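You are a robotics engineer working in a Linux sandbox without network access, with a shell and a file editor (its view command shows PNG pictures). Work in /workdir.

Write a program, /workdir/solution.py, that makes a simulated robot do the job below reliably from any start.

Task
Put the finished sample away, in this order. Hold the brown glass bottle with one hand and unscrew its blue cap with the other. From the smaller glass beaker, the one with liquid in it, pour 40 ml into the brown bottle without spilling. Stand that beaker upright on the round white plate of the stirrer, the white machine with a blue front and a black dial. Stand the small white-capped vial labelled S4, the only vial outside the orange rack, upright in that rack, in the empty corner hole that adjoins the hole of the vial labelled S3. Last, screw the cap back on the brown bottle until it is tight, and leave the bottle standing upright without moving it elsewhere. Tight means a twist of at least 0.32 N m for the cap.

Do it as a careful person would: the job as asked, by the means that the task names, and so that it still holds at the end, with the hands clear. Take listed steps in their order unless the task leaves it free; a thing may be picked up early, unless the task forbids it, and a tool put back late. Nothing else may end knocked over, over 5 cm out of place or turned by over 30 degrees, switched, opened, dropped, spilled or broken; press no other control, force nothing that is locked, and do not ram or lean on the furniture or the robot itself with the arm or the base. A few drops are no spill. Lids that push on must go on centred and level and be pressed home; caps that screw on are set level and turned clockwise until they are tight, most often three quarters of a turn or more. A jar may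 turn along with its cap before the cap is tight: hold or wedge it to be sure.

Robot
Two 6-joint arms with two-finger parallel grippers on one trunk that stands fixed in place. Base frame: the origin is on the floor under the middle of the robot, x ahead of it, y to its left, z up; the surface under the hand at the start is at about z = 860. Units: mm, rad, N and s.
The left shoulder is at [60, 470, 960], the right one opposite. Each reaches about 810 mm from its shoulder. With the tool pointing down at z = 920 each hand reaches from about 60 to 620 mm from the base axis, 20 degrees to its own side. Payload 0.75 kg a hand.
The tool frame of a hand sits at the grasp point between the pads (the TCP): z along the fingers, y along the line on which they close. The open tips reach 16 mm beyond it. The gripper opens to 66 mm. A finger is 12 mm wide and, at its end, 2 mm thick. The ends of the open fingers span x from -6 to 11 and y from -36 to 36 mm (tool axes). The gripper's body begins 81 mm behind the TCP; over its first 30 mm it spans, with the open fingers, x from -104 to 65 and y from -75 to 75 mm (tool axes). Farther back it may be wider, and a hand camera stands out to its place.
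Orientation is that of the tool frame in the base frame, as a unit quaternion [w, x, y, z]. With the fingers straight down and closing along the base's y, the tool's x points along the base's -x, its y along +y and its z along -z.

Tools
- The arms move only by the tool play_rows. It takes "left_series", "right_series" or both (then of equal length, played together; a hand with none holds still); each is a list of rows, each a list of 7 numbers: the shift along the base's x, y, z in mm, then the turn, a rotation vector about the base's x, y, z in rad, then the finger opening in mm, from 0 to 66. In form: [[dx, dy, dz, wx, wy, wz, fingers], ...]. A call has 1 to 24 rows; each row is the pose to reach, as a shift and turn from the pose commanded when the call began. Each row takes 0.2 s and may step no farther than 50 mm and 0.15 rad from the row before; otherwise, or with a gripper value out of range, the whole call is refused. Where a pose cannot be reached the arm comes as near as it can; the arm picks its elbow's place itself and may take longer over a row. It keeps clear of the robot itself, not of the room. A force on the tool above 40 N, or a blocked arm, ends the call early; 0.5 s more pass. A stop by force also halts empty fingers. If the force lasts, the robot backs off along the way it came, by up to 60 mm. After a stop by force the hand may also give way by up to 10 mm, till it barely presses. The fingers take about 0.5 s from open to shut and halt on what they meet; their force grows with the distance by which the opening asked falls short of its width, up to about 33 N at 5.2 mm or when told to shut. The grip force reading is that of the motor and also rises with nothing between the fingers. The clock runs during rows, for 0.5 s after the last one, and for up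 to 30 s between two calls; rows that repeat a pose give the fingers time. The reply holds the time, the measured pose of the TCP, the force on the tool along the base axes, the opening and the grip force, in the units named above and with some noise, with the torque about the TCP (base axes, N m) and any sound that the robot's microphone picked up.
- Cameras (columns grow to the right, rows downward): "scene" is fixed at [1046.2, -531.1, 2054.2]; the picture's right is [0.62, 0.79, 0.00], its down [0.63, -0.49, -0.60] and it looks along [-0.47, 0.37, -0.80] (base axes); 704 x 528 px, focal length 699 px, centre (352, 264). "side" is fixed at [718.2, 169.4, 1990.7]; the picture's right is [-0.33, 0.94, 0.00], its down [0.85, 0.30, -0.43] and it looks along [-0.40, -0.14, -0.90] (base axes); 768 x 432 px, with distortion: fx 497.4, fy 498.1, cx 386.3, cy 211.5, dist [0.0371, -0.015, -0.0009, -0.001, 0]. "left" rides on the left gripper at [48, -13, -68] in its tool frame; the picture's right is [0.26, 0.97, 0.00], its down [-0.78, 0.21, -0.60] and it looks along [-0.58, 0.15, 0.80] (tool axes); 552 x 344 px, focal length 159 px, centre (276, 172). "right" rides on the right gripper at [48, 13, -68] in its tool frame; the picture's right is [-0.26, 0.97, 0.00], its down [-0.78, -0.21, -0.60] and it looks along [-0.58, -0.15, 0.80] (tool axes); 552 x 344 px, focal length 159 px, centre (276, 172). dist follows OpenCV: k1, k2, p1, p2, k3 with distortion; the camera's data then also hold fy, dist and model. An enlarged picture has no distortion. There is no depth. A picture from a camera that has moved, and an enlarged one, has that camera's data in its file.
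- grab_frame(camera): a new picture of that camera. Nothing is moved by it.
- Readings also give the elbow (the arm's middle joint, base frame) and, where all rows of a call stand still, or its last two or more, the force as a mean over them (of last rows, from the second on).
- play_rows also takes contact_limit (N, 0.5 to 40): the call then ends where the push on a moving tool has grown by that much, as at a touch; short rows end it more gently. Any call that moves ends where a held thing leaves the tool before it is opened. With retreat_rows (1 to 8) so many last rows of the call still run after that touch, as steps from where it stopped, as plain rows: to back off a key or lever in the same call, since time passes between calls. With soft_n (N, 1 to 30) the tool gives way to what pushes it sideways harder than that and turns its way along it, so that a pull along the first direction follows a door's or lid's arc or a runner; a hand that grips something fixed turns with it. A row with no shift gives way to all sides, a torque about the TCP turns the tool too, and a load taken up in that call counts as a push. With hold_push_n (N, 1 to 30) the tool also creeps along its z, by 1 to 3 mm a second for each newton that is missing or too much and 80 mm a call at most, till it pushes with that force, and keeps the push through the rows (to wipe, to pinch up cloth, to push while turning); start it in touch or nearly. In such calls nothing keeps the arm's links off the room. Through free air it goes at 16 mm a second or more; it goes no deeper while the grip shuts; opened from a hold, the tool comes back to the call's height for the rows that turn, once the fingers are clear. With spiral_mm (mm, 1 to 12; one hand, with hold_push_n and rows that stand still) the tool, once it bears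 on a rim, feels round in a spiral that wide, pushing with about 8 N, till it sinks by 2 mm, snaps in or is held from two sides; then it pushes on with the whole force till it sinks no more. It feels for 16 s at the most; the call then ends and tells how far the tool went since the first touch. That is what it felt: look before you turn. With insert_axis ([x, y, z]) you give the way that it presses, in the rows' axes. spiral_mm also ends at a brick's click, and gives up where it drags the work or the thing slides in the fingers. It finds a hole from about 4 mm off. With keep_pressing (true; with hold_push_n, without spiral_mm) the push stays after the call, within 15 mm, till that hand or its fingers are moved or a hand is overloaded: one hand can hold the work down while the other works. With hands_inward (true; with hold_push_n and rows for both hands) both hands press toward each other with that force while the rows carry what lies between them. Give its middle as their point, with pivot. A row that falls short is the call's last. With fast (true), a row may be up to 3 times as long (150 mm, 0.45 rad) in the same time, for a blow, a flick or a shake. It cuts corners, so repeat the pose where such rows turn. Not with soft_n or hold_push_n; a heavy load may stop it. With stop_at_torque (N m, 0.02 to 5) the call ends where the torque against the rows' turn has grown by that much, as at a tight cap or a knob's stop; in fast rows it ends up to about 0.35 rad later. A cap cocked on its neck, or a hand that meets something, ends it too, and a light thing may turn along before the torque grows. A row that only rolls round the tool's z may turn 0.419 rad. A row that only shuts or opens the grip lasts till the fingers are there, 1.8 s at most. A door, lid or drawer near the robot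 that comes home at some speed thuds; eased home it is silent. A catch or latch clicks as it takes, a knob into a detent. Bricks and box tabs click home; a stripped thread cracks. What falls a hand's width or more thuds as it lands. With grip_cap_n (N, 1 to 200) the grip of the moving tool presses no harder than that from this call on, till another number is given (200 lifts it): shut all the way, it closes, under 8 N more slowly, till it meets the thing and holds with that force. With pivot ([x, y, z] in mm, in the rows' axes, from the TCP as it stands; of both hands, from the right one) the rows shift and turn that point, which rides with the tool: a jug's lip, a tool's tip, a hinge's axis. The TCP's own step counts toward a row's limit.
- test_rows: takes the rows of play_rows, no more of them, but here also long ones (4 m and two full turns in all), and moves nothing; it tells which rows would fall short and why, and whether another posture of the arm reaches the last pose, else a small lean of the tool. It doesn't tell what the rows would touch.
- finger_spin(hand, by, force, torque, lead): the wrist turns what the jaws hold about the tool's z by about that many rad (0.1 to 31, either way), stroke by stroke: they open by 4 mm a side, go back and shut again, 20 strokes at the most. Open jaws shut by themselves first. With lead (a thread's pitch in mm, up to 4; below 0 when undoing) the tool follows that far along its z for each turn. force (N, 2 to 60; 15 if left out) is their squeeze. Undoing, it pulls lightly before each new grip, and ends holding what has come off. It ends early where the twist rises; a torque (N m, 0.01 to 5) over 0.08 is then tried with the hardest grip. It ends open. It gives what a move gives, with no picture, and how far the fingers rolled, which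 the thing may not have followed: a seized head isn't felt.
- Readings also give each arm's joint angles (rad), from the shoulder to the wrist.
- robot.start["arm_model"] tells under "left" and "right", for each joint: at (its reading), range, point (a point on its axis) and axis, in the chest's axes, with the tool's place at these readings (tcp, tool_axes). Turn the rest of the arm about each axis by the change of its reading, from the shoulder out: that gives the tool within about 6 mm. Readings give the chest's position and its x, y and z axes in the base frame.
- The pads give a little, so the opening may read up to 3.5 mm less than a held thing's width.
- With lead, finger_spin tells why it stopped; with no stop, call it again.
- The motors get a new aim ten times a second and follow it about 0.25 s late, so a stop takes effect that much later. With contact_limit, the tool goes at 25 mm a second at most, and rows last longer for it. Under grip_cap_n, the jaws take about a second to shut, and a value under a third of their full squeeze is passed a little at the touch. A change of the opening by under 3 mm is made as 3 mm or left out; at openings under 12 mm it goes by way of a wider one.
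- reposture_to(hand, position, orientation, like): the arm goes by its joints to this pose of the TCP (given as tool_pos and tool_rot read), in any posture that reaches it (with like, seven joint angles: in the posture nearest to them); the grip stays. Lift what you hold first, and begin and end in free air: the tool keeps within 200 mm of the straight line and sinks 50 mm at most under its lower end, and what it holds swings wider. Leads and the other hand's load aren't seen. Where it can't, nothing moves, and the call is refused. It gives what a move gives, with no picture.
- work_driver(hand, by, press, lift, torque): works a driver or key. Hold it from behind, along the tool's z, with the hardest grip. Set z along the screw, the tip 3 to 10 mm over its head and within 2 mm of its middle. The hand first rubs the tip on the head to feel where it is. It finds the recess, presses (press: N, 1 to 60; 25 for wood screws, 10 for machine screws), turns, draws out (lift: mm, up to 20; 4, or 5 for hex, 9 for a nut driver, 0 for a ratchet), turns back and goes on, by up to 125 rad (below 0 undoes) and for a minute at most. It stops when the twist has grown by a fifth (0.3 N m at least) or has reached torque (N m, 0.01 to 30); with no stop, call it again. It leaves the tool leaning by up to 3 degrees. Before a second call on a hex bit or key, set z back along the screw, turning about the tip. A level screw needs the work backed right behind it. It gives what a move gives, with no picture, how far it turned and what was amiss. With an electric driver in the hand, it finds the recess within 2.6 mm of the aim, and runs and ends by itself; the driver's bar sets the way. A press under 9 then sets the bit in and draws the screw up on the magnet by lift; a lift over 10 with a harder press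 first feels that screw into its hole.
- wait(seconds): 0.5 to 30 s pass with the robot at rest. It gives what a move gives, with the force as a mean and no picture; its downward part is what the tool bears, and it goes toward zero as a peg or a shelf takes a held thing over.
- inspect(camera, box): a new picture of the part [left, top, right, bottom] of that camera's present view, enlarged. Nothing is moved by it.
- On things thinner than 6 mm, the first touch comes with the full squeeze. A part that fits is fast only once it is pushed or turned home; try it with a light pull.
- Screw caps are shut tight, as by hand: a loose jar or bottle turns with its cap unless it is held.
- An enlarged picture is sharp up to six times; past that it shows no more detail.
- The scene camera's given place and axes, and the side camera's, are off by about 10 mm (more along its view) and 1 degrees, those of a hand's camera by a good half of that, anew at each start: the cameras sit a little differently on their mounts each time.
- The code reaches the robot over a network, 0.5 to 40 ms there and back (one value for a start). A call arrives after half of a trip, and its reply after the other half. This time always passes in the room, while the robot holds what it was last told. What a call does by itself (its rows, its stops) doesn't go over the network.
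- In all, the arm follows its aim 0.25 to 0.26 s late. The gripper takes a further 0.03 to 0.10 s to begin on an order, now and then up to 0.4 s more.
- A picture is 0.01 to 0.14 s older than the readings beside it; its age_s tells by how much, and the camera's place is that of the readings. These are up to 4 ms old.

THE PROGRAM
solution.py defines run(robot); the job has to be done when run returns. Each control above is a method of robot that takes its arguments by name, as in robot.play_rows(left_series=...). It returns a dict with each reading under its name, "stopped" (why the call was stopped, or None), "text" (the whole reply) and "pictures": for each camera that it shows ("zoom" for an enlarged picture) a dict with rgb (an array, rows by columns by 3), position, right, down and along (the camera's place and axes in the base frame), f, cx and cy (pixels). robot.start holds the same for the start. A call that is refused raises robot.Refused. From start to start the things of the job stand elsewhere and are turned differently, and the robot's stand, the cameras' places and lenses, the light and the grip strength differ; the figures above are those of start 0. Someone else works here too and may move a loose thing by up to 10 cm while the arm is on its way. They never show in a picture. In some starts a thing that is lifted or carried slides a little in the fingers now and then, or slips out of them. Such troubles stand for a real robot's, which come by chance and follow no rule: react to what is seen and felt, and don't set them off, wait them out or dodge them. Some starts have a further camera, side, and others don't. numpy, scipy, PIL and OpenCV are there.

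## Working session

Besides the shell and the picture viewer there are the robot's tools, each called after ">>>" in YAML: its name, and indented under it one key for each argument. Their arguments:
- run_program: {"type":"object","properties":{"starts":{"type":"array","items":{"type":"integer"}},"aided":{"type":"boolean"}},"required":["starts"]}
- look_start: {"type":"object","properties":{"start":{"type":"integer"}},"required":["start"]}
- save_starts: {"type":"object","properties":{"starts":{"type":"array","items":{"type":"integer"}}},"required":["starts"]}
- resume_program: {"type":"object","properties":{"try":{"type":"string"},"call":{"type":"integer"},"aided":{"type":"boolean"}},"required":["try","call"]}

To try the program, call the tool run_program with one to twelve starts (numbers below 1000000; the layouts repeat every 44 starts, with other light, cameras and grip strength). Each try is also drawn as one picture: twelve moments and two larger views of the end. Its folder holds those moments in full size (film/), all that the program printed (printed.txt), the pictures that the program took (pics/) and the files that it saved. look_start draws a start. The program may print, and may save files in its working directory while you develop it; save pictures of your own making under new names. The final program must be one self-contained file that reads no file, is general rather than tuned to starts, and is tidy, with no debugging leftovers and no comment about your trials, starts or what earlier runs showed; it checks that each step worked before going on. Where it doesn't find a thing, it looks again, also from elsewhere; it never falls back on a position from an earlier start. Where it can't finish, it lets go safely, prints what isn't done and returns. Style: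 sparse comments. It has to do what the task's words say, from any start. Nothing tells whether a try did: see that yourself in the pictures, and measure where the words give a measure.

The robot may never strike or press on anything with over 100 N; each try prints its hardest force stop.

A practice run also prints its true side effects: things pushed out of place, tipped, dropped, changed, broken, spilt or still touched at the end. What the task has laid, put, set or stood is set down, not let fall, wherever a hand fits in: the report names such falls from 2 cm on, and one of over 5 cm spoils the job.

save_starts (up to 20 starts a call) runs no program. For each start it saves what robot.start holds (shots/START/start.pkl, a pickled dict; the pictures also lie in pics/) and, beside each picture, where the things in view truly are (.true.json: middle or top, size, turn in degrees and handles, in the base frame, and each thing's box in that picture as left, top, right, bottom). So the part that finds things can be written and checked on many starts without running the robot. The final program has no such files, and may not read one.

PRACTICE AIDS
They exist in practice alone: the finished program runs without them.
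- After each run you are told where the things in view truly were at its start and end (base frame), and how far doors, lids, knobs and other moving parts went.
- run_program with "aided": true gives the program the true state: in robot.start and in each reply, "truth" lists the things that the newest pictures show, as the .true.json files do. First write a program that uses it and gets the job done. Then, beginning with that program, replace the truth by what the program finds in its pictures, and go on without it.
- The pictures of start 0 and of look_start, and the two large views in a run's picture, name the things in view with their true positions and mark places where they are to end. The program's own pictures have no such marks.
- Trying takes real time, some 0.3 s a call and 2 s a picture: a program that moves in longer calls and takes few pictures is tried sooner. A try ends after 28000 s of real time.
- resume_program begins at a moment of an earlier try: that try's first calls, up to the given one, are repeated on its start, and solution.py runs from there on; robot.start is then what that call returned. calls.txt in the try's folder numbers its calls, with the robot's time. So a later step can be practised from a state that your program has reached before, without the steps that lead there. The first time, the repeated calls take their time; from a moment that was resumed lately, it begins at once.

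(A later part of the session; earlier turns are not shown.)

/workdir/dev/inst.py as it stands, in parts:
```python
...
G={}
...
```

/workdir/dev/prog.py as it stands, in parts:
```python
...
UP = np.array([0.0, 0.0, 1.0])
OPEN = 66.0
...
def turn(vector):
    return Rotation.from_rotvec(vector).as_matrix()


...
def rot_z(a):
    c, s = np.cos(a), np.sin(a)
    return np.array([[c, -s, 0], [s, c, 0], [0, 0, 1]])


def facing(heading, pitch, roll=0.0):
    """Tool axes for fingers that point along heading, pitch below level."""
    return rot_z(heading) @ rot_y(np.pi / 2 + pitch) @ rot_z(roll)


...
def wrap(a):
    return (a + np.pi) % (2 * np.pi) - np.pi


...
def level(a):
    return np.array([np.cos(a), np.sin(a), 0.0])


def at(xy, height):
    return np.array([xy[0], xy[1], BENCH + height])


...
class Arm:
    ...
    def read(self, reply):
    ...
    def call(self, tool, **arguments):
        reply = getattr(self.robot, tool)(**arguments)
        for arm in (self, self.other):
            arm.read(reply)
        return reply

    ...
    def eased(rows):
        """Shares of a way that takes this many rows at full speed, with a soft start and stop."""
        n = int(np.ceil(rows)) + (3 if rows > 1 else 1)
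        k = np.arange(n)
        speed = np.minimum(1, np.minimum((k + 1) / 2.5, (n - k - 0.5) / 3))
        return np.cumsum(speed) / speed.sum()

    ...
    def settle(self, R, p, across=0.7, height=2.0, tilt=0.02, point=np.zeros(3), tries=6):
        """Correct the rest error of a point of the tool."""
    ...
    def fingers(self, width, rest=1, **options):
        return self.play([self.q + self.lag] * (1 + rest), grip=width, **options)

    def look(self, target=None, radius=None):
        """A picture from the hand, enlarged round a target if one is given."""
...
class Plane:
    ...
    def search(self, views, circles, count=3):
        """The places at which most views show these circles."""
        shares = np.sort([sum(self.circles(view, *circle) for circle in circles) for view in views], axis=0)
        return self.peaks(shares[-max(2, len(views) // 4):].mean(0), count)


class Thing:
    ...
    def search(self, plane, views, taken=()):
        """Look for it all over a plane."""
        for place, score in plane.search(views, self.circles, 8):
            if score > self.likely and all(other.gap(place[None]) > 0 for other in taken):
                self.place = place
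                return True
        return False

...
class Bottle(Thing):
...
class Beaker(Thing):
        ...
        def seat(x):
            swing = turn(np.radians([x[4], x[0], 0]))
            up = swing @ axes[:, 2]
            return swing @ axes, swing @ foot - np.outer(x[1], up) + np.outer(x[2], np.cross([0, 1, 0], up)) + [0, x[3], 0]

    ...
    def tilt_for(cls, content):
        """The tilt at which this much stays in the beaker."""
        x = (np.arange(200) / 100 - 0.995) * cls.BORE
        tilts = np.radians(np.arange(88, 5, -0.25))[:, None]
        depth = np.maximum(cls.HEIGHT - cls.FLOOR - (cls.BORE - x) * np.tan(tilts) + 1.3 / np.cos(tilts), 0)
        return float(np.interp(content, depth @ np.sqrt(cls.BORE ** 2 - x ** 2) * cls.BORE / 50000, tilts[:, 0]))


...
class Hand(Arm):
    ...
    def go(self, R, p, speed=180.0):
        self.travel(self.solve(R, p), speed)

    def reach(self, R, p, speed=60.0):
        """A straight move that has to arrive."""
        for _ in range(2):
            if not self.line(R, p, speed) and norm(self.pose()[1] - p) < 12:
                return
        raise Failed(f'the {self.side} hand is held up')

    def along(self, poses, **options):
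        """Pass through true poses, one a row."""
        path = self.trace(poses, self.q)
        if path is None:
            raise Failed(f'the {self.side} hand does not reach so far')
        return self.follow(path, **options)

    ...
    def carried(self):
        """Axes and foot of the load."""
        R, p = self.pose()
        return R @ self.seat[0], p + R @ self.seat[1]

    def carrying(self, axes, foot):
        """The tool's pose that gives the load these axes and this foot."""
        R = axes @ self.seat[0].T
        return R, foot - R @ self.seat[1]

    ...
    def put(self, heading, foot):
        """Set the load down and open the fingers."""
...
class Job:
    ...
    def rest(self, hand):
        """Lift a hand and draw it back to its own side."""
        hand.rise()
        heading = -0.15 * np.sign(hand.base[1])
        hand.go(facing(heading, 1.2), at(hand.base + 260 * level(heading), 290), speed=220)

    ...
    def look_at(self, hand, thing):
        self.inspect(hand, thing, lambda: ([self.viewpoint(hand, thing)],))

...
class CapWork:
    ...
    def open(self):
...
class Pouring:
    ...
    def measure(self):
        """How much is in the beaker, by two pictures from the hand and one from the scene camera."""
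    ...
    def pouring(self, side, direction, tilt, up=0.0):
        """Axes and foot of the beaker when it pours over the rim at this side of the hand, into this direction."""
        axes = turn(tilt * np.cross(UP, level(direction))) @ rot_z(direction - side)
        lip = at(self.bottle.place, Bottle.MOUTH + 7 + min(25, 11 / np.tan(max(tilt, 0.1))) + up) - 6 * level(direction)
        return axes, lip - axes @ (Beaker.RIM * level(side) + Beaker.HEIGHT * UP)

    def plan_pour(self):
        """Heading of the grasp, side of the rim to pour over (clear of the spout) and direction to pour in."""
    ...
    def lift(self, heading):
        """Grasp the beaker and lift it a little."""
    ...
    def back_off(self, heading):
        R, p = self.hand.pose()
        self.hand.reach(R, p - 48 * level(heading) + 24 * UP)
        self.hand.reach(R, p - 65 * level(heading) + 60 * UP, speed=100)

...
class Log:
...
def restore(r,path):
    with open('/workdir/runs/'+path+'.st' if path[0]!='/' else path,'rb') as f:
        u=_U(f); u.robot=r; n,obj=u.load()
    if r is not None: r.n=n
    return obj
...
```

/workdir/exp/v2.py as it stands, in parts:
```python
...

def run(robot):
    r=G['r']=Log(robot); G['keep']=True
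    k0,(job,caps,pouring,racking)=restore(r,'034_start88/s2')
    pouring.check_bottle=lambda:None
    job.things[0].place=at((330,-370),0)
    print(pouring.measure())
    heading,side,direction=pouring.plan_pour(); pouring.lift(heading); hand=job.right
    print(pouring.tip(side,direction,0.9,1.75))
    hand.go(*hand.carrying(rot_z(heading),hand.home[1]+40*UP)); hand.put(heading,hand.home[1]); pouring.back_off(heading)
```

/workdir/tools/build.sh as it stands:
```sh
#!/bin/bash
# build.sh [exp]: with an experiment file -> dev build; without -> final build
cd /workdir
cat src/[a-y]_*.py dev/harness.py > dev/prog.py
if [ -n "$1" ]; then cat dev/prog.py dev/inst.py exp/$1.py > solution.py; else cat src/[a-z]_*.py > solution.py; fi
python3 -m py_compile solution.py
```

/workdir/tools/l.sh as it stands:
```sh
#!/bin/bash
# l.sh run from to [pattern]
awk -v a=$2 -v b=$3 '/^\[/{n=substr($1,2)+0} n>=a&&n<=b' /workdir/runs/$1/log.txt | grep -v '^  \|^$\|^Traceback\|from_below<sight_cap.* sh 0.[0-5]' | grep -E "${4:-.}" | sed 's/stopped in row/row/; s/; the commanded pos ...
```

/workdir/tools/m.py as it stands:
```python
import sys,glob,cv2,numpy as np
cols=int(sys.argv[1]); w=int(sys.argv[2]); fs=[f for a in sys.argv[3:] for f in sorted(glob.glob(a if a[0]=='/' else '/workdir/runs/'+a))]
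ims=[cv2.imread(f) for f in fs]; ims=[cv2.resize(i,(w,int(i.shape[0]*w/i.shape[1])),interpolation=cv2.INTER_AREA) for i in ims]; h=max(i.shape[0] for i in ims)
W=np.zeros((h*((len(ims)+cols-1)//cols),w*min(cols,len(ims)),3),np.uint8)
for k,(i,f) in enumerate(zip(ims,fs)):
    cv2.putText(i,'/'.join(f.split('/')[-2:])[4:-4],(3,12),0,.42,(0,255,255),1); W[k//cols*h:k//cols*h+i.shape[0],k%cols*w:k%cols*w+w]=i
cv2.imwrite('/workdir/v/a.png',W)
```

View /workdir/v/a.png

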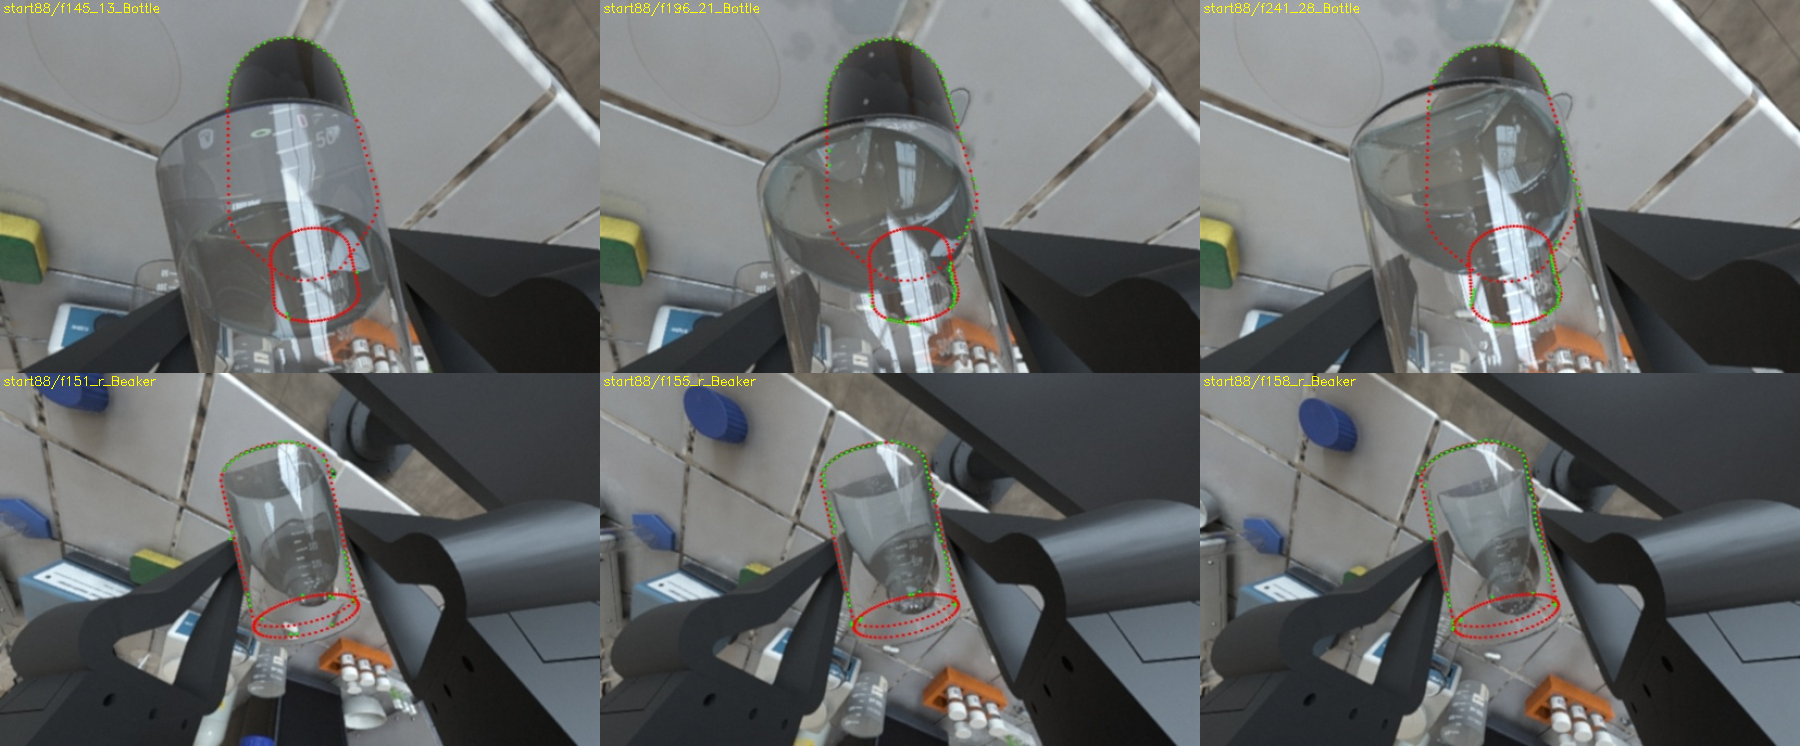

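```bash
cd /workdir; python3 - <<'EOF'
import glob,re,os,cv2,numpy as np
fs=[]
for d in sorted(glob.glob('runs/03[14]_*')):
    L=open(d+'/log.txt').read()
    m=re.search(r'\[(\d+) t\d+\] ===== 5',L)
    if not m: continue
    n=int(m[1]); c=sorted((int(os.path.basename(f)[1:].split('_')[0]),f) for f in glob.glob(d+'/f*_Bottle.jpg'))
    c=[f for k,f in c if k>n]; fs.append('/workdir/'+c[0])
    print(d,re.findall(r'plan_pour (.*)',L)[0])
os.system('python3 tools/m.py 4 470 '+' '.join(fs))
EOF
```

```text
runs/031_start106 0.76 -0.50 -0.62 spout 4.89
runs/031_start119 0.47 0.50 2.04 spout 4.36
runs/031_start131 0.75 0.25 1.99 spout 0.17
runs/031_start93 0.34 0.00 0.76 spout 2.18
runs/031_start94 0.40 0.25 2.09 spout 1.57
runs/031_start99 0.61 -0.50 -0.63 spout 2.71
runs/034_start143 0.61 -0.50 -0.63 spout 2.71
runs/034_start145 0.66 0.50 2.45 spout 5.24
runs/034_start146 0.66 -0.50 -0.36 spout 1.75
runs/034_start148 0.72 -0.50 -0.12 spout 5.15
runs/034_start150 0.76 0.50 2.49 spout 4.89
runs/034_start22 0.55 0.25 1.15 spout 2.62
```

View /workdir/v/a.png

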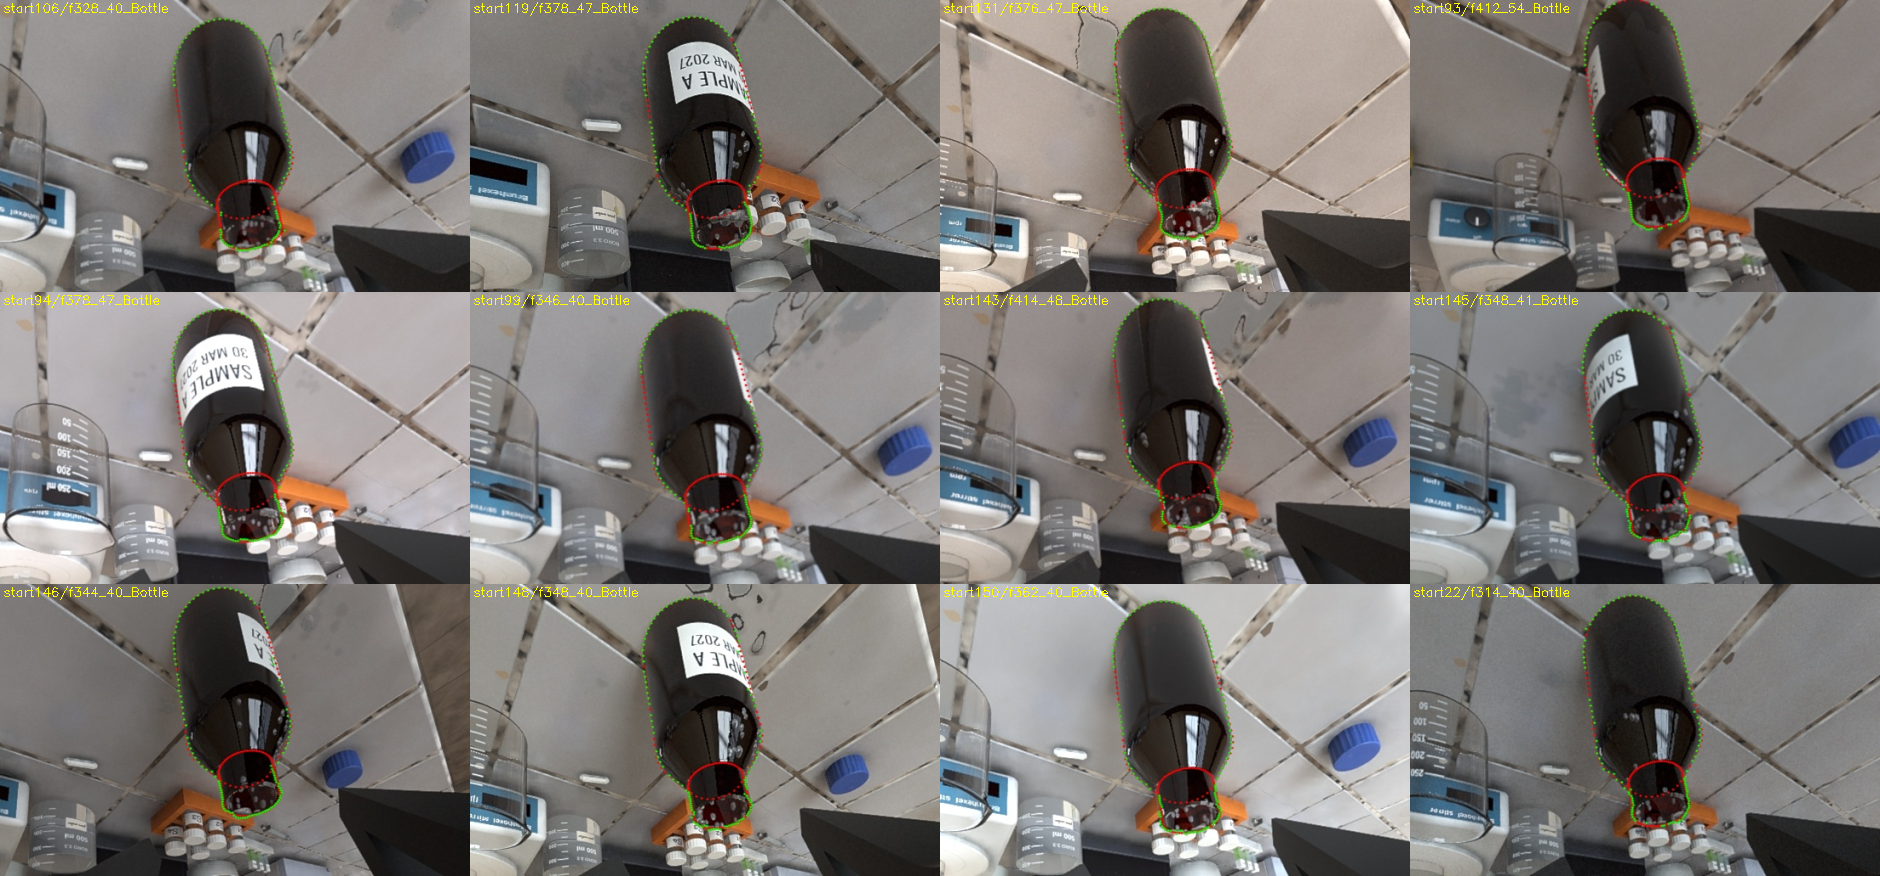

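```bash
cd /workdir; grep -E "=====" runs/034_start22/log.txt; python3 - <<'EOF'
head=open('/workdir/exp/head.py').read()
open('/workdir/exp/v3.py','w').write(head+'''
def run(robot):
    r=G['r']=Log(robot); G['keep']=False
    k0,(job,caps,P,racking)=restore(r,'034_start22/s2'); P.missed=None
    L,hand=job.hands
    job.look_at(hand,job.bottle); c=P.measure(); heading,side,direction=P.plan_pour(); print(c,heading,side,direction,P.spout)
    h=direction-np.pi/2-0.15
    L.go(facing(h,0.1),at(job.bottle.place,205)-130*level(h))
    P.lift(heading)
    pose=lambda t,up=0.: hand.carrying(*P.pouring(side,direction,t,up))
    def shot(n): cv2.imwrite('p%02d.jpg'%n,L.look(at(job.bottle.place,140)-15*level(direction),45).rgb[...,::-1])
    hand.go(*pose(0.5,20),speed=140); start=Beaker.tilt_for(c)-0.08
    hand.along([pose(0.5+s*(start-0.5),20-20*s) for s in hand.eased(8)])
    lip=hand.seat[1]+hand.seat[0]@(Beaker.RIM*level(side)+Beaker.HEIGHT*UP)
    hand.settle(*pose(start),across=1.5,height=2.5,point=lip,tries=4); t=start
    for n in range(10):
        hand.along([pose(a) for a in t+0.008*np.arange(1,6)]); t+=0.04; shot(n)
    hand.call('wait',seconds=2); shot(10); hand.call('wait',seconds=3); shot(11)
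    hand.along([pose(t+s*(0.5-t),20*s**2) for s in hand.eased(10)]); shot(12)
    cv2.imwrite('p13.jpg',L.look(at(job.bottle.place,40)-30*level(direction),90).rgb[...,::-1])
    home=hand.home[1]; hand.go(*hand.carrying(rot_z(heading),home+40*UP)); hand.put(heading,home); P.back_off(heading); print(P.measure())
''')
EOF
tools/build.sh v3
```

```text
[0 t0] ===== 0 survey
[53 t108] ===== 1 open
[121 t276] ===== 2 pour
[222 t442] ===== 3 stand
[264 t514] ===== 4 stow
[312 t594] ===== 5 close
```

>>> resume_program:
  try: "034_start22"
  call: 121
  aided: true

```text
start 22: the program ran to its end; ended at 379 s after 75 calls; force stops 0; side effects: none; picture: runs/038_start22/film.png
truly, at the start (base frame, mm): lab bottle middle [350.0, -111.0, 928.0], turned 132.0 degrees; small beaker middle [328.0, -305.0, 896.0], turned -34.0 degrees; stirrer plate top [650.0, -220.0, 930.0], turned -90.0 degrees; sample vial middle [350.0, 0.0, 888.0], turned -90.0 degrees; vial rack back third hole top [533.0, 34.0, 864.0], turned -87.0 degrees; cap middle [350.0, -111.0, 989.0], turned 132.0 degrees; fluorescence detector zero key middle [551.0, 540.0, 992.0], slid to -0.0 (shut 0.0, open 1.0); fluorescence detector ex key middle [550.0, 560.0, 999.0], slid to -0.0 (shut 0.0, open 1.0); fluorescence detector digit three key middle [550.0, 577.0, 999.0], slid to -0.0 (shut 0.0, open 1.0); fluorescence detector digit two key middle [549.0, 594.0, 999.0], slid to -0.0 (shut 0.0, open 1.0); fluorescence detector digit one key middle [549.0, 610.0, 999.0], slid to -0.0 (shut 0.0, open 1.0); fluorescence detector read key middle [551.0, 540.0, 961.0], slid to -0.0 (shut 0.0, open 1.0); fluorescence detector ok key middle [550.0, 568.0, 953.0], slid to -0.0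 (shut 0.0, open 1.0); vial cap middle [350.0, 0.0, 914.0], turned -90.0 degrees; medium beaker middle [485.0, -210.0, 907.0], turned -70.0 degrees; cell lid middle [644.0, 411.0, 1059.0], turned to -0.0 degrees (shut 0.0, open 120.0)
truly, at the end (base frame, mm): lab bottle middle [346.0, -109.0, 928.0], turned 127.0 degrees; small beaker middle [327.0, -300.0, 896.0], turned -37.0 degrees; stirrer plate top [650.0, -220.0, 930.0], turned -90.0 degrees; sample vial middle [350.0, 0.0, 888.0], turned -90.0 degrees; vial rack back third hole top [533.0, 34.0, 864.0], turned -87.0 degrees; vial cap middle [350.0, 0.0, 914.0], turned -90.0 degrees; cap middle [302.0, -462.0, 873.0], turned 108.0 degrees; sponge middle [475.0, -350.0, 873.0]; medium beaker middle [485.0, -210.0, 907.0], turned -70.0 degrees; vial cap middle [491.0, 32.0, 918.0], turned -84.0 degrees; vial cap middle [489.0, 74.0, 918.0], turned -92.0 degrees; stirrer dial middle [536.0, -259.0, 894.0], turned to 0.0 degrees (shut 0.0, open 180.0); vial cap middle [487.0, 116.0, 918.0], turned -100.0 degrees; sample vial middle [491.0, 32.0, 892.0], turned -84.0 degrees; sample vial middle [489.0, 74.0, 892.0], turned -92.0 degrees; sample vial middle [487.0, 116.0, 892.0], turned -100.0 degrees
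truly, parts that move: fluorescence detector zero key slides from 0 (shut) to 1 (open) mm: -0 at the start, -0 to -0 on the way, -0 at the end; fluorescence detector ex key slides from 0 (shut) to 1 (open) mm: -0 at the start, -0 to -0 on the way, -0 at the end; fluorescence detector digit three key slides from 0 (shut) to 1 (open) mm: -0 at the start, -0 to -0 on the way, -0 at the end; fluorescence detector digit two key slides from 0 (shut) to 1 (open) mm: -0 at the start, -0 to -0 on the way, -0 at the end; fluorescence detector digit one key slides from 0 (shut) to 1 (open) mm: -0 at the start, -0 to -0 on the way, -0 at the end; fluorescence detector read key slides from 0 (shut) to 1 (open) mm: -0 at the start, -0 to -0 on the way, -0 at the end; fluorescence detector ok key slides from 0 (shut) to 1 (open) mm: -0 at the start, -0 to -0 on the way, -0 at the end; cell lid turns from 0 (shut) to 120 (open) degrees: -0 at the start, -0 to -0 on the way, -0 at the end
58.63646965791627 0.5453171031307297 -0.25 0.6458642963054977 2.6179938779914944
18.24651352001784
```

```bash
cd /workdir; python3 tools/m.py 4 470 '038_start22/p??.jpg'
```

```text
(no output)
```

View /workdir/v/a.png

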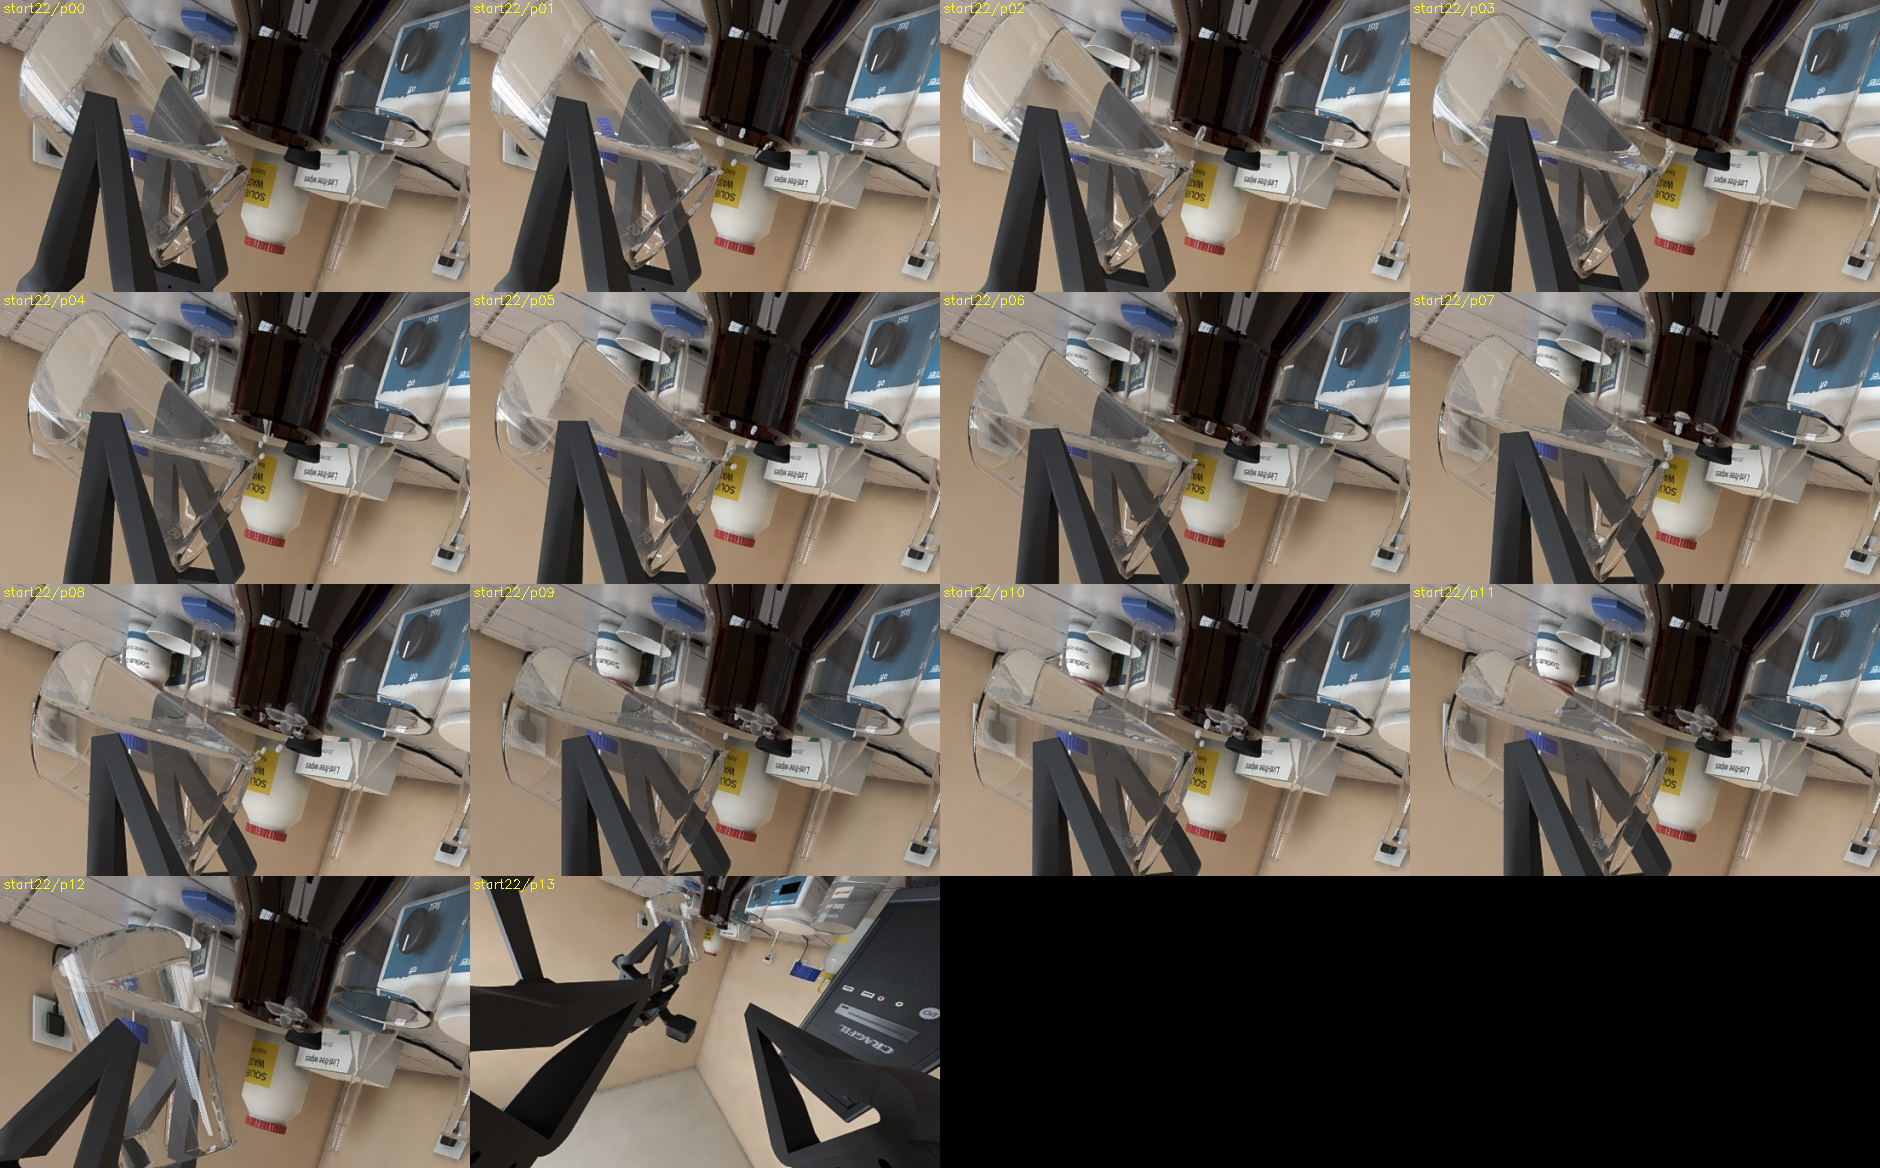

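```bash
cd /workdir; python3 - <<'EOF'
import cv2,numpy as np
ims=[cv2.imread('runs/038_start22/p%02d.jpg'%n) for n in (1,3,5,7,8,10)]
print(ims[0].shape)
h,w=ims[0].shape[:2]
ims=[cv2.resize(i[int(h*.15):int(h*.8),int(w*.33):int(w*.8)][::-1,::-1],None,fx=2.3,fy=2.3,interpolation=cv2.INTER_CUBIC) for i in ims]
cv2.imwrite('v/a.png',np.vstack([np.hstack(ims[:3]),np.hstack(ims[3:])]))
EOF
tools/l.sh 038_start22 121 150 | cut -c1-170 | grep -v content
```

```text
(344, 552, 3)
[123 t277] fit Bottle confirm<confirm<g sh 0.64 [351.2 -106.1 0.3] moved [-0.1 -0.7 0.3] tilt0.0 err [5.2 2.9 0.3]
[123 t277] Bottle.confirm True False blue -25.99
[126 t280] fit Beaker confirm<inspect<measure sh 0.64 [335.8 -302.9 -1. ] moved [1.3 0.1 -1. ] tilt0.0 err [7.8 2.1 -1. ]
[128 t283] fit Beaker confirm<inspect<measure sh 0.69 [334.3 -303.6 1.5] moved [-1.6 -0.7 1.5] tilt0.0 err [6.3 1.4 1.5]
[129 t283] fit Beaker confirm<measure<g sh 0.51 [335.3 -302.3 0.4] moved [1. 1.2 0.4] tilt0.0 err [7.3 2.7 0.4]
[129 t283] fit Beaker confirm<measure<g sh 0.64 [335.8 -302.9 -1. ] moved [0.6 -0.5 -1. ] tilt0.0 err [7.8 2.1 -1. ]
[129 t283] fit Beaker confirm<measure<g sh 0.69 [334.3 -303.6 1.5] moved [-1.6 -0.7 1.5] tilt0.0 err [6.3 1.4 1.5]
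[129 t283] Pouring.measure 58.64
[129 t283] Pouring.plan_pour 0.55 -0.25 0.65 spout 2.62
[133 t292] fit Beaker confirm<lift<run sh 0.57 [332.5 -298.4 2.5] moved [-1.8 5.1 2.5] tilt0.0 err [4.5 6.6 2.5]
[142 t309] shut right small beaker 50.90 [332.9 -300.2 39.6]
[144 t311] review Beaker lift<run same err [5. 5.5 3.3] tilt 0.82 0
```

View /workdir/v/a.png

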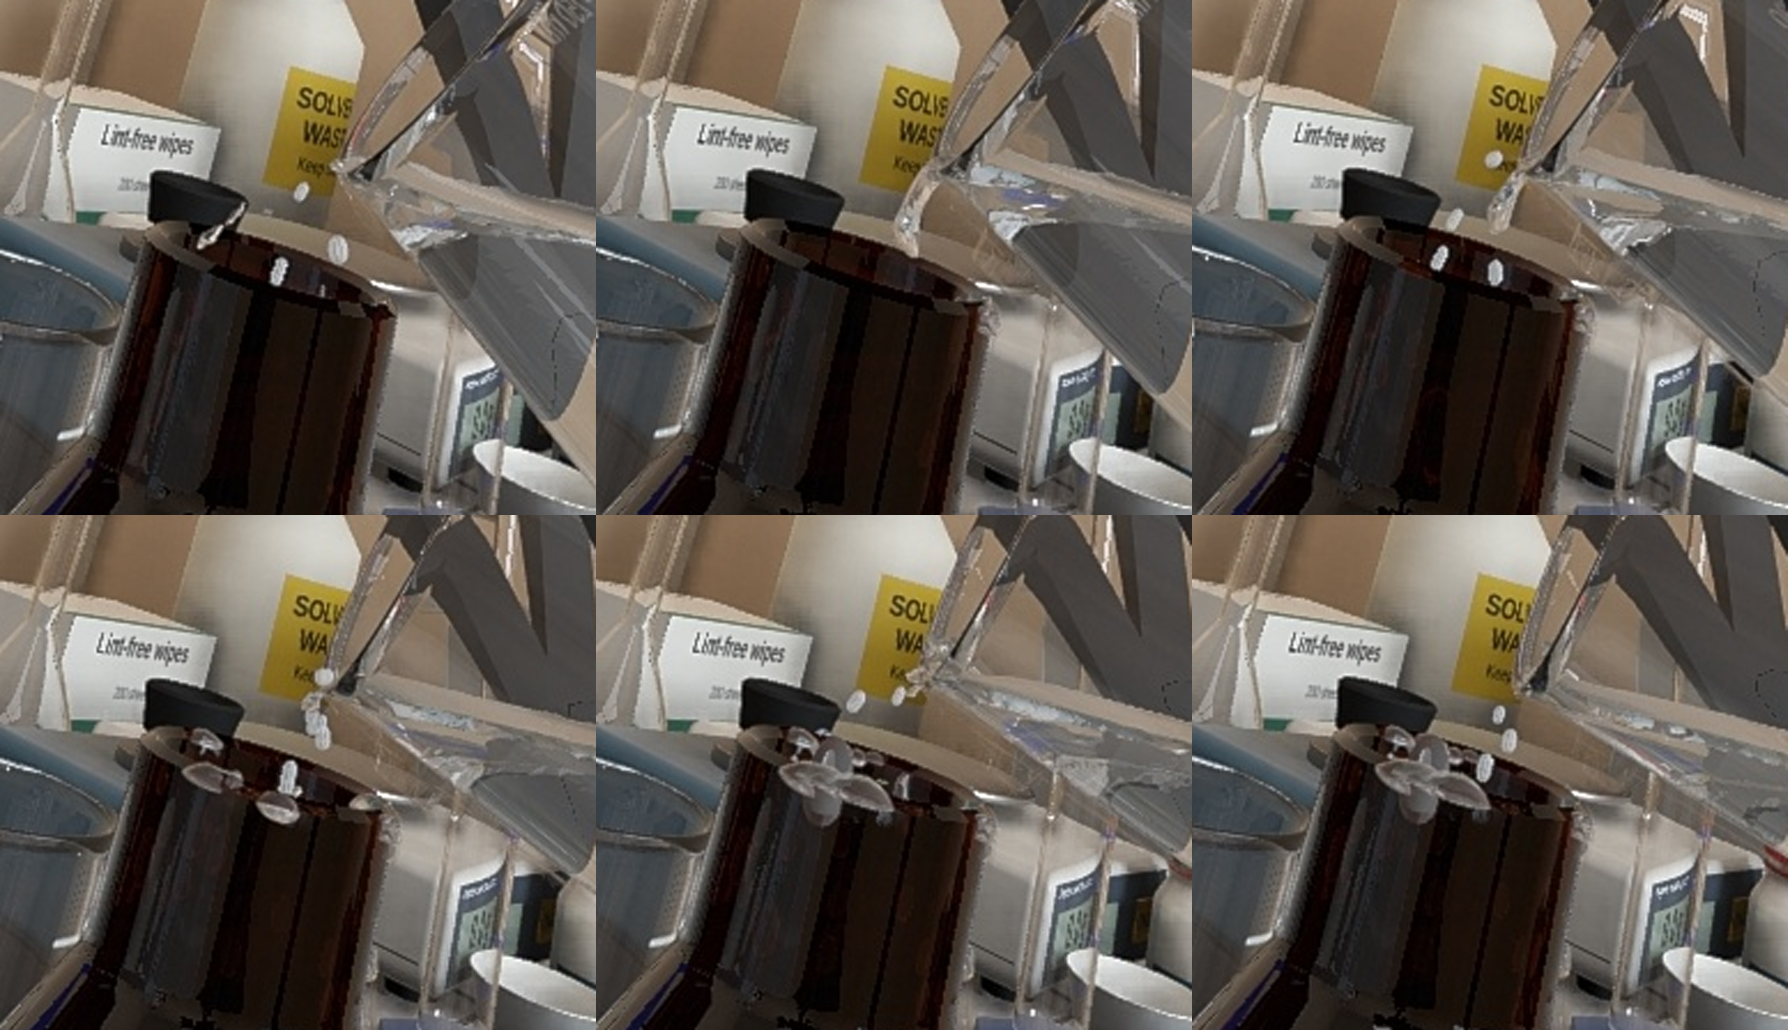

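```bash
cd /workdir; cat > exp/v4t.py <<'EOF'

def run(robot):
    r=G['r']=Log(robot); G['keep']=False
    k0,(job,caps,P,racking)=restore(r,'034_start22/s2'); P.missed=None
    L,hand=job.hands
    def pouring(side,direction,tilt,up=0.0):
        axes=turn(tilt*np.cross(UP,level(direction)))@rot_z(direction-side)
        lip=at(job.bottle.place,Bottle.MOUTH+CLEAR+min(25,(17-BACK)/np.tan(max(tilt,0.1)))+up)-BACK*level(direction)
        return axes,lip-axes@(RIM*level(side)+Beaker.HEIGHT*UP)
    RIM=Beaker.RIM+(3 if SPOUT else 0)
    P.pouring=pouring
    job.look_at(hand,job.bottle); c=P.measure(); heading,side,direction=P.plan_pour(); side,direction=0.0,0.9; print(c,heading,side,direction,P.spout)
    if SPOUT:
        by=wrap(heading-P.spout); p=at(job.beaker.place,52); h0=P.spout+np.pi*(abs(wrap(P.spout+by/2-heading))>np.pi/2)
        hand.go(facing(h0,np.pi/2),p+60*UP); hand.reach(facing(h0,np.pi/2),p); hand.settle(facing(h0,np.pi/2),p); hand.fingers(0,rest=2)
        hand.reach(facing(h0,np.pi/2),p+10*UP); hand.along([(facing(h0+s*by,np.pi/2),p+10*UP) for s in hand.eased(20)]); hand.reach(facing(h0+by,np.pi/2),p-3*UP); hand.fingers(OPEN,rest=2)
        hand.reach(facing(h0+by,np.pi/2),p+70*UP); c=P.measure(); side=wrap(P.spout-heading); print(c,P.spout,side)
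    h=direction-np.pi/2-0.15
    L.go(facing(h,0.1),at(job.bottle.place,205)-130*level(h))
    P.lift(heading)
    pose=lambda t,up=0.: hand.carrying(*P.pouring(side,direction,t,up))
    def shot(n): cv2.imwrite('p%02d.jpg'%n,L.look(at(job.bottle.place,140)-15*level(direction),40).rgb[::-1,::-1,::-1])
    hand.go(*pose(0.5,20),speed=140); start=Beaker.tilt_for(c)-0.1-0.05*SPOUT; end=Beaker.tilt_for(c-40)-0.01-0.03*SPOUT
    hand.along([pose(0.5+s*(start-0.5),20-20*s) for s in hand.eased(8)])
    lip=hand.seat[1]+hand.seat[0]@(Beaker.RIM*level(side)+Beaker.HEIGHT*UP)
    hand.settle(*pose(start),across=1.5,height=1.5,point=lip,tries=4); t=end; shot(0)
    hand.along([pose(a) for a in np.linspace(start,end,int((end-start)/RATE))]); shot(1)
    hand.call('wait',seconds=WAIT); shot(2); print('tilt',np.degrees(np.arccos(hand.carried()[0][2,2])))
    hand.along([pose(t+s*(0.5-t),20*s**2) for s in hand.eased(10)])
    home=hand.home[1]; hand.go(*hand.carrying(rot_z(heading),home+40*UP)); hand.put(heading,home); P.back_off(heading); job.rest(L)
    hand.go(facing(direction,1.0),at(job.bottle.place,170)-90*level(direction)); cv2.imwrite('p03.jpg',hand.look(at(job.bottle.place,20)-30*level(direction),90).rgb[::-1,::-1,::-1])
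    print('left',P.measure(),r.truth['lab bottle']['centre'])
    P.lift(heading); real=Bottle(); real.place=job.bottle.place; job.left.things=hand.things=job.things+(real,)
    job.bottle.place=at((420,-400),0); job.bottle.outline=[(1,1)]; side,direction=0,0.2
    hand.go(*pose(0.5,20),speed=140); hand.along([pose(0.5+s*1.45,25) for s in hand.eased(20)]); hand.call('wait',seconds=6)
    hand.along([pose(1.95-s*1.45,25) for s in hand.eased(12)]); hand.go(*hand.carrying(rot_z(heading),home+40*UP)); hand.put(heading,home); P.back_off(heading)
EOF
cat > tools/v4.sh <<'EOF'
cd /workdir; (cat exp/head.py; echo "RATE,BACK,CLEAR,SPOUT,WAIT=$1"; cat exp/v4t.py) > exp/v4.py; tools/build.sh v4
EOF
chmod +x tools/v4.sh; tools/v4.sh "0.008,6,7,0,5"
```

```text
(no output)
```

>>> resume_program:
  try: "034_start22"
  call: 121

```text
start 22: the program crashed; ended at 377 s after 57 calls; force stops 0; side effects: none; picture: runs/039_start22/film.png
truly, at the start (base frame, mm): lab bottle middle [350.0, -111.0, 928.0], turned 132.0 degrees; small beaker middle [328.0, -305.0, 896.0], turned -34.0 degrees; stirrer plate top [650.0, -220.0, 930.0], turned -90.0 degrees; sample vial middle [350.0, 0.0, 888.0], turned -90.0 degrees; vial rack back third hole top [533.0, 34.0, 864.0], turned -87.0 degrees; cap middle [350.0, -111.0, 989.0], turned 132.0 degrees; fluorescence detector zero key middle [551.0, 540.0, 992.0], slid to -0.0 (shut 0.0, open 1.0); fluorescence detector ex key middle [550.0, 560.0, 999.0], slid to -0.0 (shut 0.0, open 1.0); fluorescence detector digit three key middle [550.0, 577.0, 999.0], slid to -0.0 (shut 0.0, open 1.0); fluorescence detector digit two key middle [549.0, 594.0, 999.0], slid to -0.0 (shut 0.0, open 1.0); fluorescence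 detector digit one key middle [549.0, 610.0, 999.0], slid to -0.0 (shut 0.0, open 1.0); fluorescence detector read key middle [551.0, 540.0, 961.0], slid to -0.0 (shut 0.0, open 1.0); fluorescence detector ok key middle [550.0, 568.0, 953.0], slid to -0.0 (shut 0.0, open 1.0); vial cap middle [350.0, 0.0, 914.0], turned -90.0 degrees; medium beaker middle [485.0, -210.0, 907.0], turned -70.0 degrees; cell lid middle [644.0, 411.0, 1059.0], turned to -0.0 degrees (shut 0.0, open 120.0)
truly, at the end (base frame, mm): lab bottle middle [346.0, -109.0, 928.0], turned 127.0 degrees; small beaker middle [328.0, -301.0, 896.0], turned -37.0 degrees; stirrer plate top [650.0, -220.0, 930.0], turned -90.0 degrees; sample vial middle [350.0, 0.0, 888.0], turned -90.0 degrees; vial rack back third hole top [533.0, 34.0, 864.0], turned -87.0 degrees; cap middle [302.0, -462.0, 873.0], turned 108.0 degrees; sponge middle [475.0, -350.0, 873.0]; medium beaker middle [485.0, -210.0, 907.0], turned -70.0 degrees; stirrer dial middle [536.0, -259.0, 894.0], turned to 0.0 degrees (shut 0.0, open 180.0); measuring cylinder middle [490.0, -540.0, 985.0], turned -90.0 degrees; fluorescence detector zero key middle [551.0, 540.0, 992.0], slid to -0.0 (shut 0.0, open 1.0); mixer cup middle [580.0, -430.0, 951.0], slid to -0.0 (shut 0.0, open 4.0); stir bar middle [488.0, -111.0, 864.0], turned -70.0 degrees; vortex mixer middle [580.0, -430.0, 899.0], turned -95.0 degrees; fluorescence detector read key middle [551.0, 540.0, 961.0], slid to -0.0 (shut 0.0, open 1.0); vial cap middle [350.0, 0.0, 914.0], turned -90.0 degrees
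truly, parts that move: fluorescence detector zero key slides from 0 (shut) to 1 (open) mm: -0 at the start, -0 to -0 on the way, -0 at the end; fluorescence detector ex key slides from 0 (shut) to 1 (open) mm: -0 at the start, -0 to -0 on the way, -0 at the end; fluorescence detector digit three key slides from 0 (shut) to 1 (open) mm: -0 at the start, -0 to -0 on the way, -0 at the end; fluorescence detector digit two key slides from 0 (shut) to 1 (open) mm: -0 at the start, -0 to -0 on the way, -0 at the end; fluorescence detector digit one key slides from 0 (shut) to 1 (open) mm: -0 at the start, -0 to -0 on the way, -0 at the end; fluorescence detector read key slides from 0 (shut) to 1 (open) mm: -0 at the start, -0 to -0 on the way, -0 at the end; fluorescence detector ok key slides from 0 (shut) to 1 (open) mm: -0 at the start, -0 to -0 on the way, -0 at the end; cell lid turns from 0 (shut) to 120 (open) degrees: -0 at the start, -0 to -0 on the way, -0 at the end
58.73589821613203 0.5452480481085341 0.0 0.9 2.6179938779914944
tilt 75.99188946442366
Traceback (most recent call last):
  File "solution.py", line 2147, in run
    print('left',P.measure(),r.truth['lab bottle']['centre'])
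                             ~~~~~~~^^^^^^^^^^^^^^
KeyError: 'lab bottle'
```

```bash
cd /workdir; sed -i "s/,r.truth\['lab bottle'\]\['centre'\])/)/" exp/v4t.py; tools/v4.sh "0.008,6,7,0,5"
```

```text
(no output)
```

>>> resume_program:
  try: "034_start22"
  call: 121

```text
start 22: the program crashed; ended at 303 s after 19 calls; force stops 0; side effects: beaker tipped; spilled 53 ml or g; spilled 6 ml, which were soaked up; something was spilt; picture: runs/040_start22/film.png
truly, at the start (base frame, mm): lab bottle middle [350.0, -111.0, 928.0], turned 132.0 degrees; small beaker middle [328.0, -305.0, 896.0], turned -34.0 degrees; stirrer plate top [650.0, -220.0, 930.0], turned -90.0 degrees; sample vial middle [350.0, 0.0, 888.0], turned -90.0 degrees; vial rack back third hole top [533.0, 34.0, 864.0], turned -87.0 degrees; cap middle [350.0, -111.0, 989.0], turned 132.0 degrees; fluorescence detector zero key middle [551.0, 540.0, 992.0], slid to -0.0 (shut 0.0, open 1.0); fluorescence detector ex key middle [550.0, 560.0, 999.0], slid to -0.0 (shut 0.0, open 1.0); fluorescence detector digit three key middle [550.0, 577.0, 999.0], slid to -0.0 (shut 0.0, open 1.0); fluorescence detector digit two key middle [549.0, 594.0, 999.0], slid to -0.0 (shut 0.0, open 1.0); fluorescence detector digit one key middle [549.0, 610.0, 999.0], slid to -0.0 (shut 0.0, open 1.0); fluorescence detector read key middle [551.0, 540.0, 961.0], slid to -0.0 (shut 0.0, open 1.0); fluorescence detector ok key middle [550.0, 568.0, 953.0], slid to -0.0 (shut 0.0, open 1.0); vial cap middle [350.0, 0.0, 914.0], turned -90.0 degrees; medium beaker middle [485.0, -210.0, 907.0], turned -70.0 degrees; cell lid middle [644.0, 411.0, 1059.0], turned to -0.0 degrees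 (shut 0.0, open 120.0)
truly, at the end (base frame, mm): lab bottle middle [346.0, -109.0, 928.0], turned 127.0 degrees; small beaker middle [382.0, -230.0, 886.0], turned -97.0 degrees; stirrer plate top [650.0, -220.0, 930.0], turned -90.0 degrees; sample vial middle [350.0, 0.0, 888.0], turned -90.0 degrees; vial rack back third hole top [533.0, 34.0, 864.0], turned -87.0 degrees; vial cap middle [350.0, 0.0, 914.0], turned -90.0 degrees; sponge middle [475.0, -350.0, 873.0]; medium beaker middle [485.0, -210.0, 907.0], turned -70.0 degrees; cap middle [302.0, -462.0, 873.0], turned 108.0 degrees; stirrer dial middle [536.0, -259.0, 894.0], turned to 0.0 degrees (shut 0.0, open 180.0); vial cap middle [491.0, 32.0, 918.0], turned -84.0 degrees; stir bar middle [488.0, -111.0, 864.0], turned -70.0 degrees; vial cap middle [489.0, 74.0, 918.0], turned -92.0 degrees; sample vial middle [491.0, 32.0, 892.0], turned -84.0 degrees; mixer cup middle [580.0, -430.0, 951.0], slid to -0.0 (shut 0.0, open 4.0); vial cap middle [487.0, 116.0, 918.0], turned -100.0 degrees
truly, parts that move: fluorescence detector zero key slides from 0 (shut) to 1 (open) mm: -0 at the start, -0 to -0 on the way, -0 at the end; fluorescence detector ex key slides from 0 (shut) to 1 (open) mm: -0 at the start, -0 to -0 on the way, -0 at the end; fluorescence detector digit three key slides from 0 (shut) to 1 (open) mm: -0 at the start, -0 to -0 on the way, -0 at the end; fluorescence detector digit two key slides from 0 (shut) to 1 (open) mm: -0 at the start, -0 to -0 on the way, -0 at the end; fluorescence detector digit one key slides from 0 (shut) to 1 (open) mm: -0 at the start, -0 to -0 on the way, -0 at the end; fluorescence detector read key slides from 0 (shut) to 1 (open) mm: -0 at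 the start, -0 to -0 on the way, -0 at the end; fluorescence detector ok key slides from 0 (shut) to 1 (open) mm: -0 at the start, -0 to -0 on the way, -0 at the end; cell lid turns from 0 (shut) to 120 (open) degrees: -0 at the start, -0 to -0 on the way, -0 at the end
58.74134158362623 0.5448520099773392 0.0 0.9 2.530727415391778
Traceback (most recent call last):
  File "solution.py", line 2138, in run
    hand.go(*pose(0.5,20),speed=140); start=Beaker.tilt_for(c)-0.1-0.05*SPOUT; end=Beaker.tilt_for(c-40)-0.01-0.03*SPOUT
    ~~~~~~~^^^^^^^^^^^^^^^^^^^^^^^^^
  File "solution.py", line 1170, in go
    self.travel(self.solve(R, p), speed)
    ~~~~~~~~~~~^^^^^^^^^^^^^^^^^^^^^^^^^
  File "solution.py", line 1165, in travel
    if not any(self.swing(q, speed, rest=int(q is goal)) for q in stops) and np.abs(self.q - goal).max() < 0.1:
           ~~~^^^^^^^^^^^^^^^^^^^^^^^^^^^^^^^^^^^^^^^^^^^^^^^^^^^^^^^^^^
  File "solution.py", line 1165, in <genexpr>
    if not any(self.swing(q, speed, rest=int(q is goal)) for q in stops) and np.abs(self.q - goal).max() < 0.1:
               ~~~~~~~~~~^^^^^^^^^^^^^^^^^^^^^^^^^^^^^^^
  File "solution.py", line 309, in swing
    return self.follow([self.q + s * (goal - self.q) for s in self.eased(way / (0.2 * speed))], **options)
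           ~~~~~~~~~~~^^^^^^^^^^^^^^^^^^^^^^^^^^^^^^^^^^^^^^^^^^^^^^^^^^^^^^^^^^^^^^^^^^^^^^^^^^^^^^^^^^^^
  File "solution.py", line 294, in follow
    return self.play(aims + aims[-1:] * rest, **options)
           ~~~~~~~~~^^^^^^^^^^^^^^^^^^^^^^^^^^^^^^^^^^^^
  File "solution.py", line 1130, in play
    raise Slipped(f'the {thing.name} slipped from the {self.side} hand')
<run_path>.Slipped: the small beaker slipped from the right hand
```

```bash
cd /workdir; tools/v4.sh "0.008,6,7,1,5"
```

```text
(no output)
```

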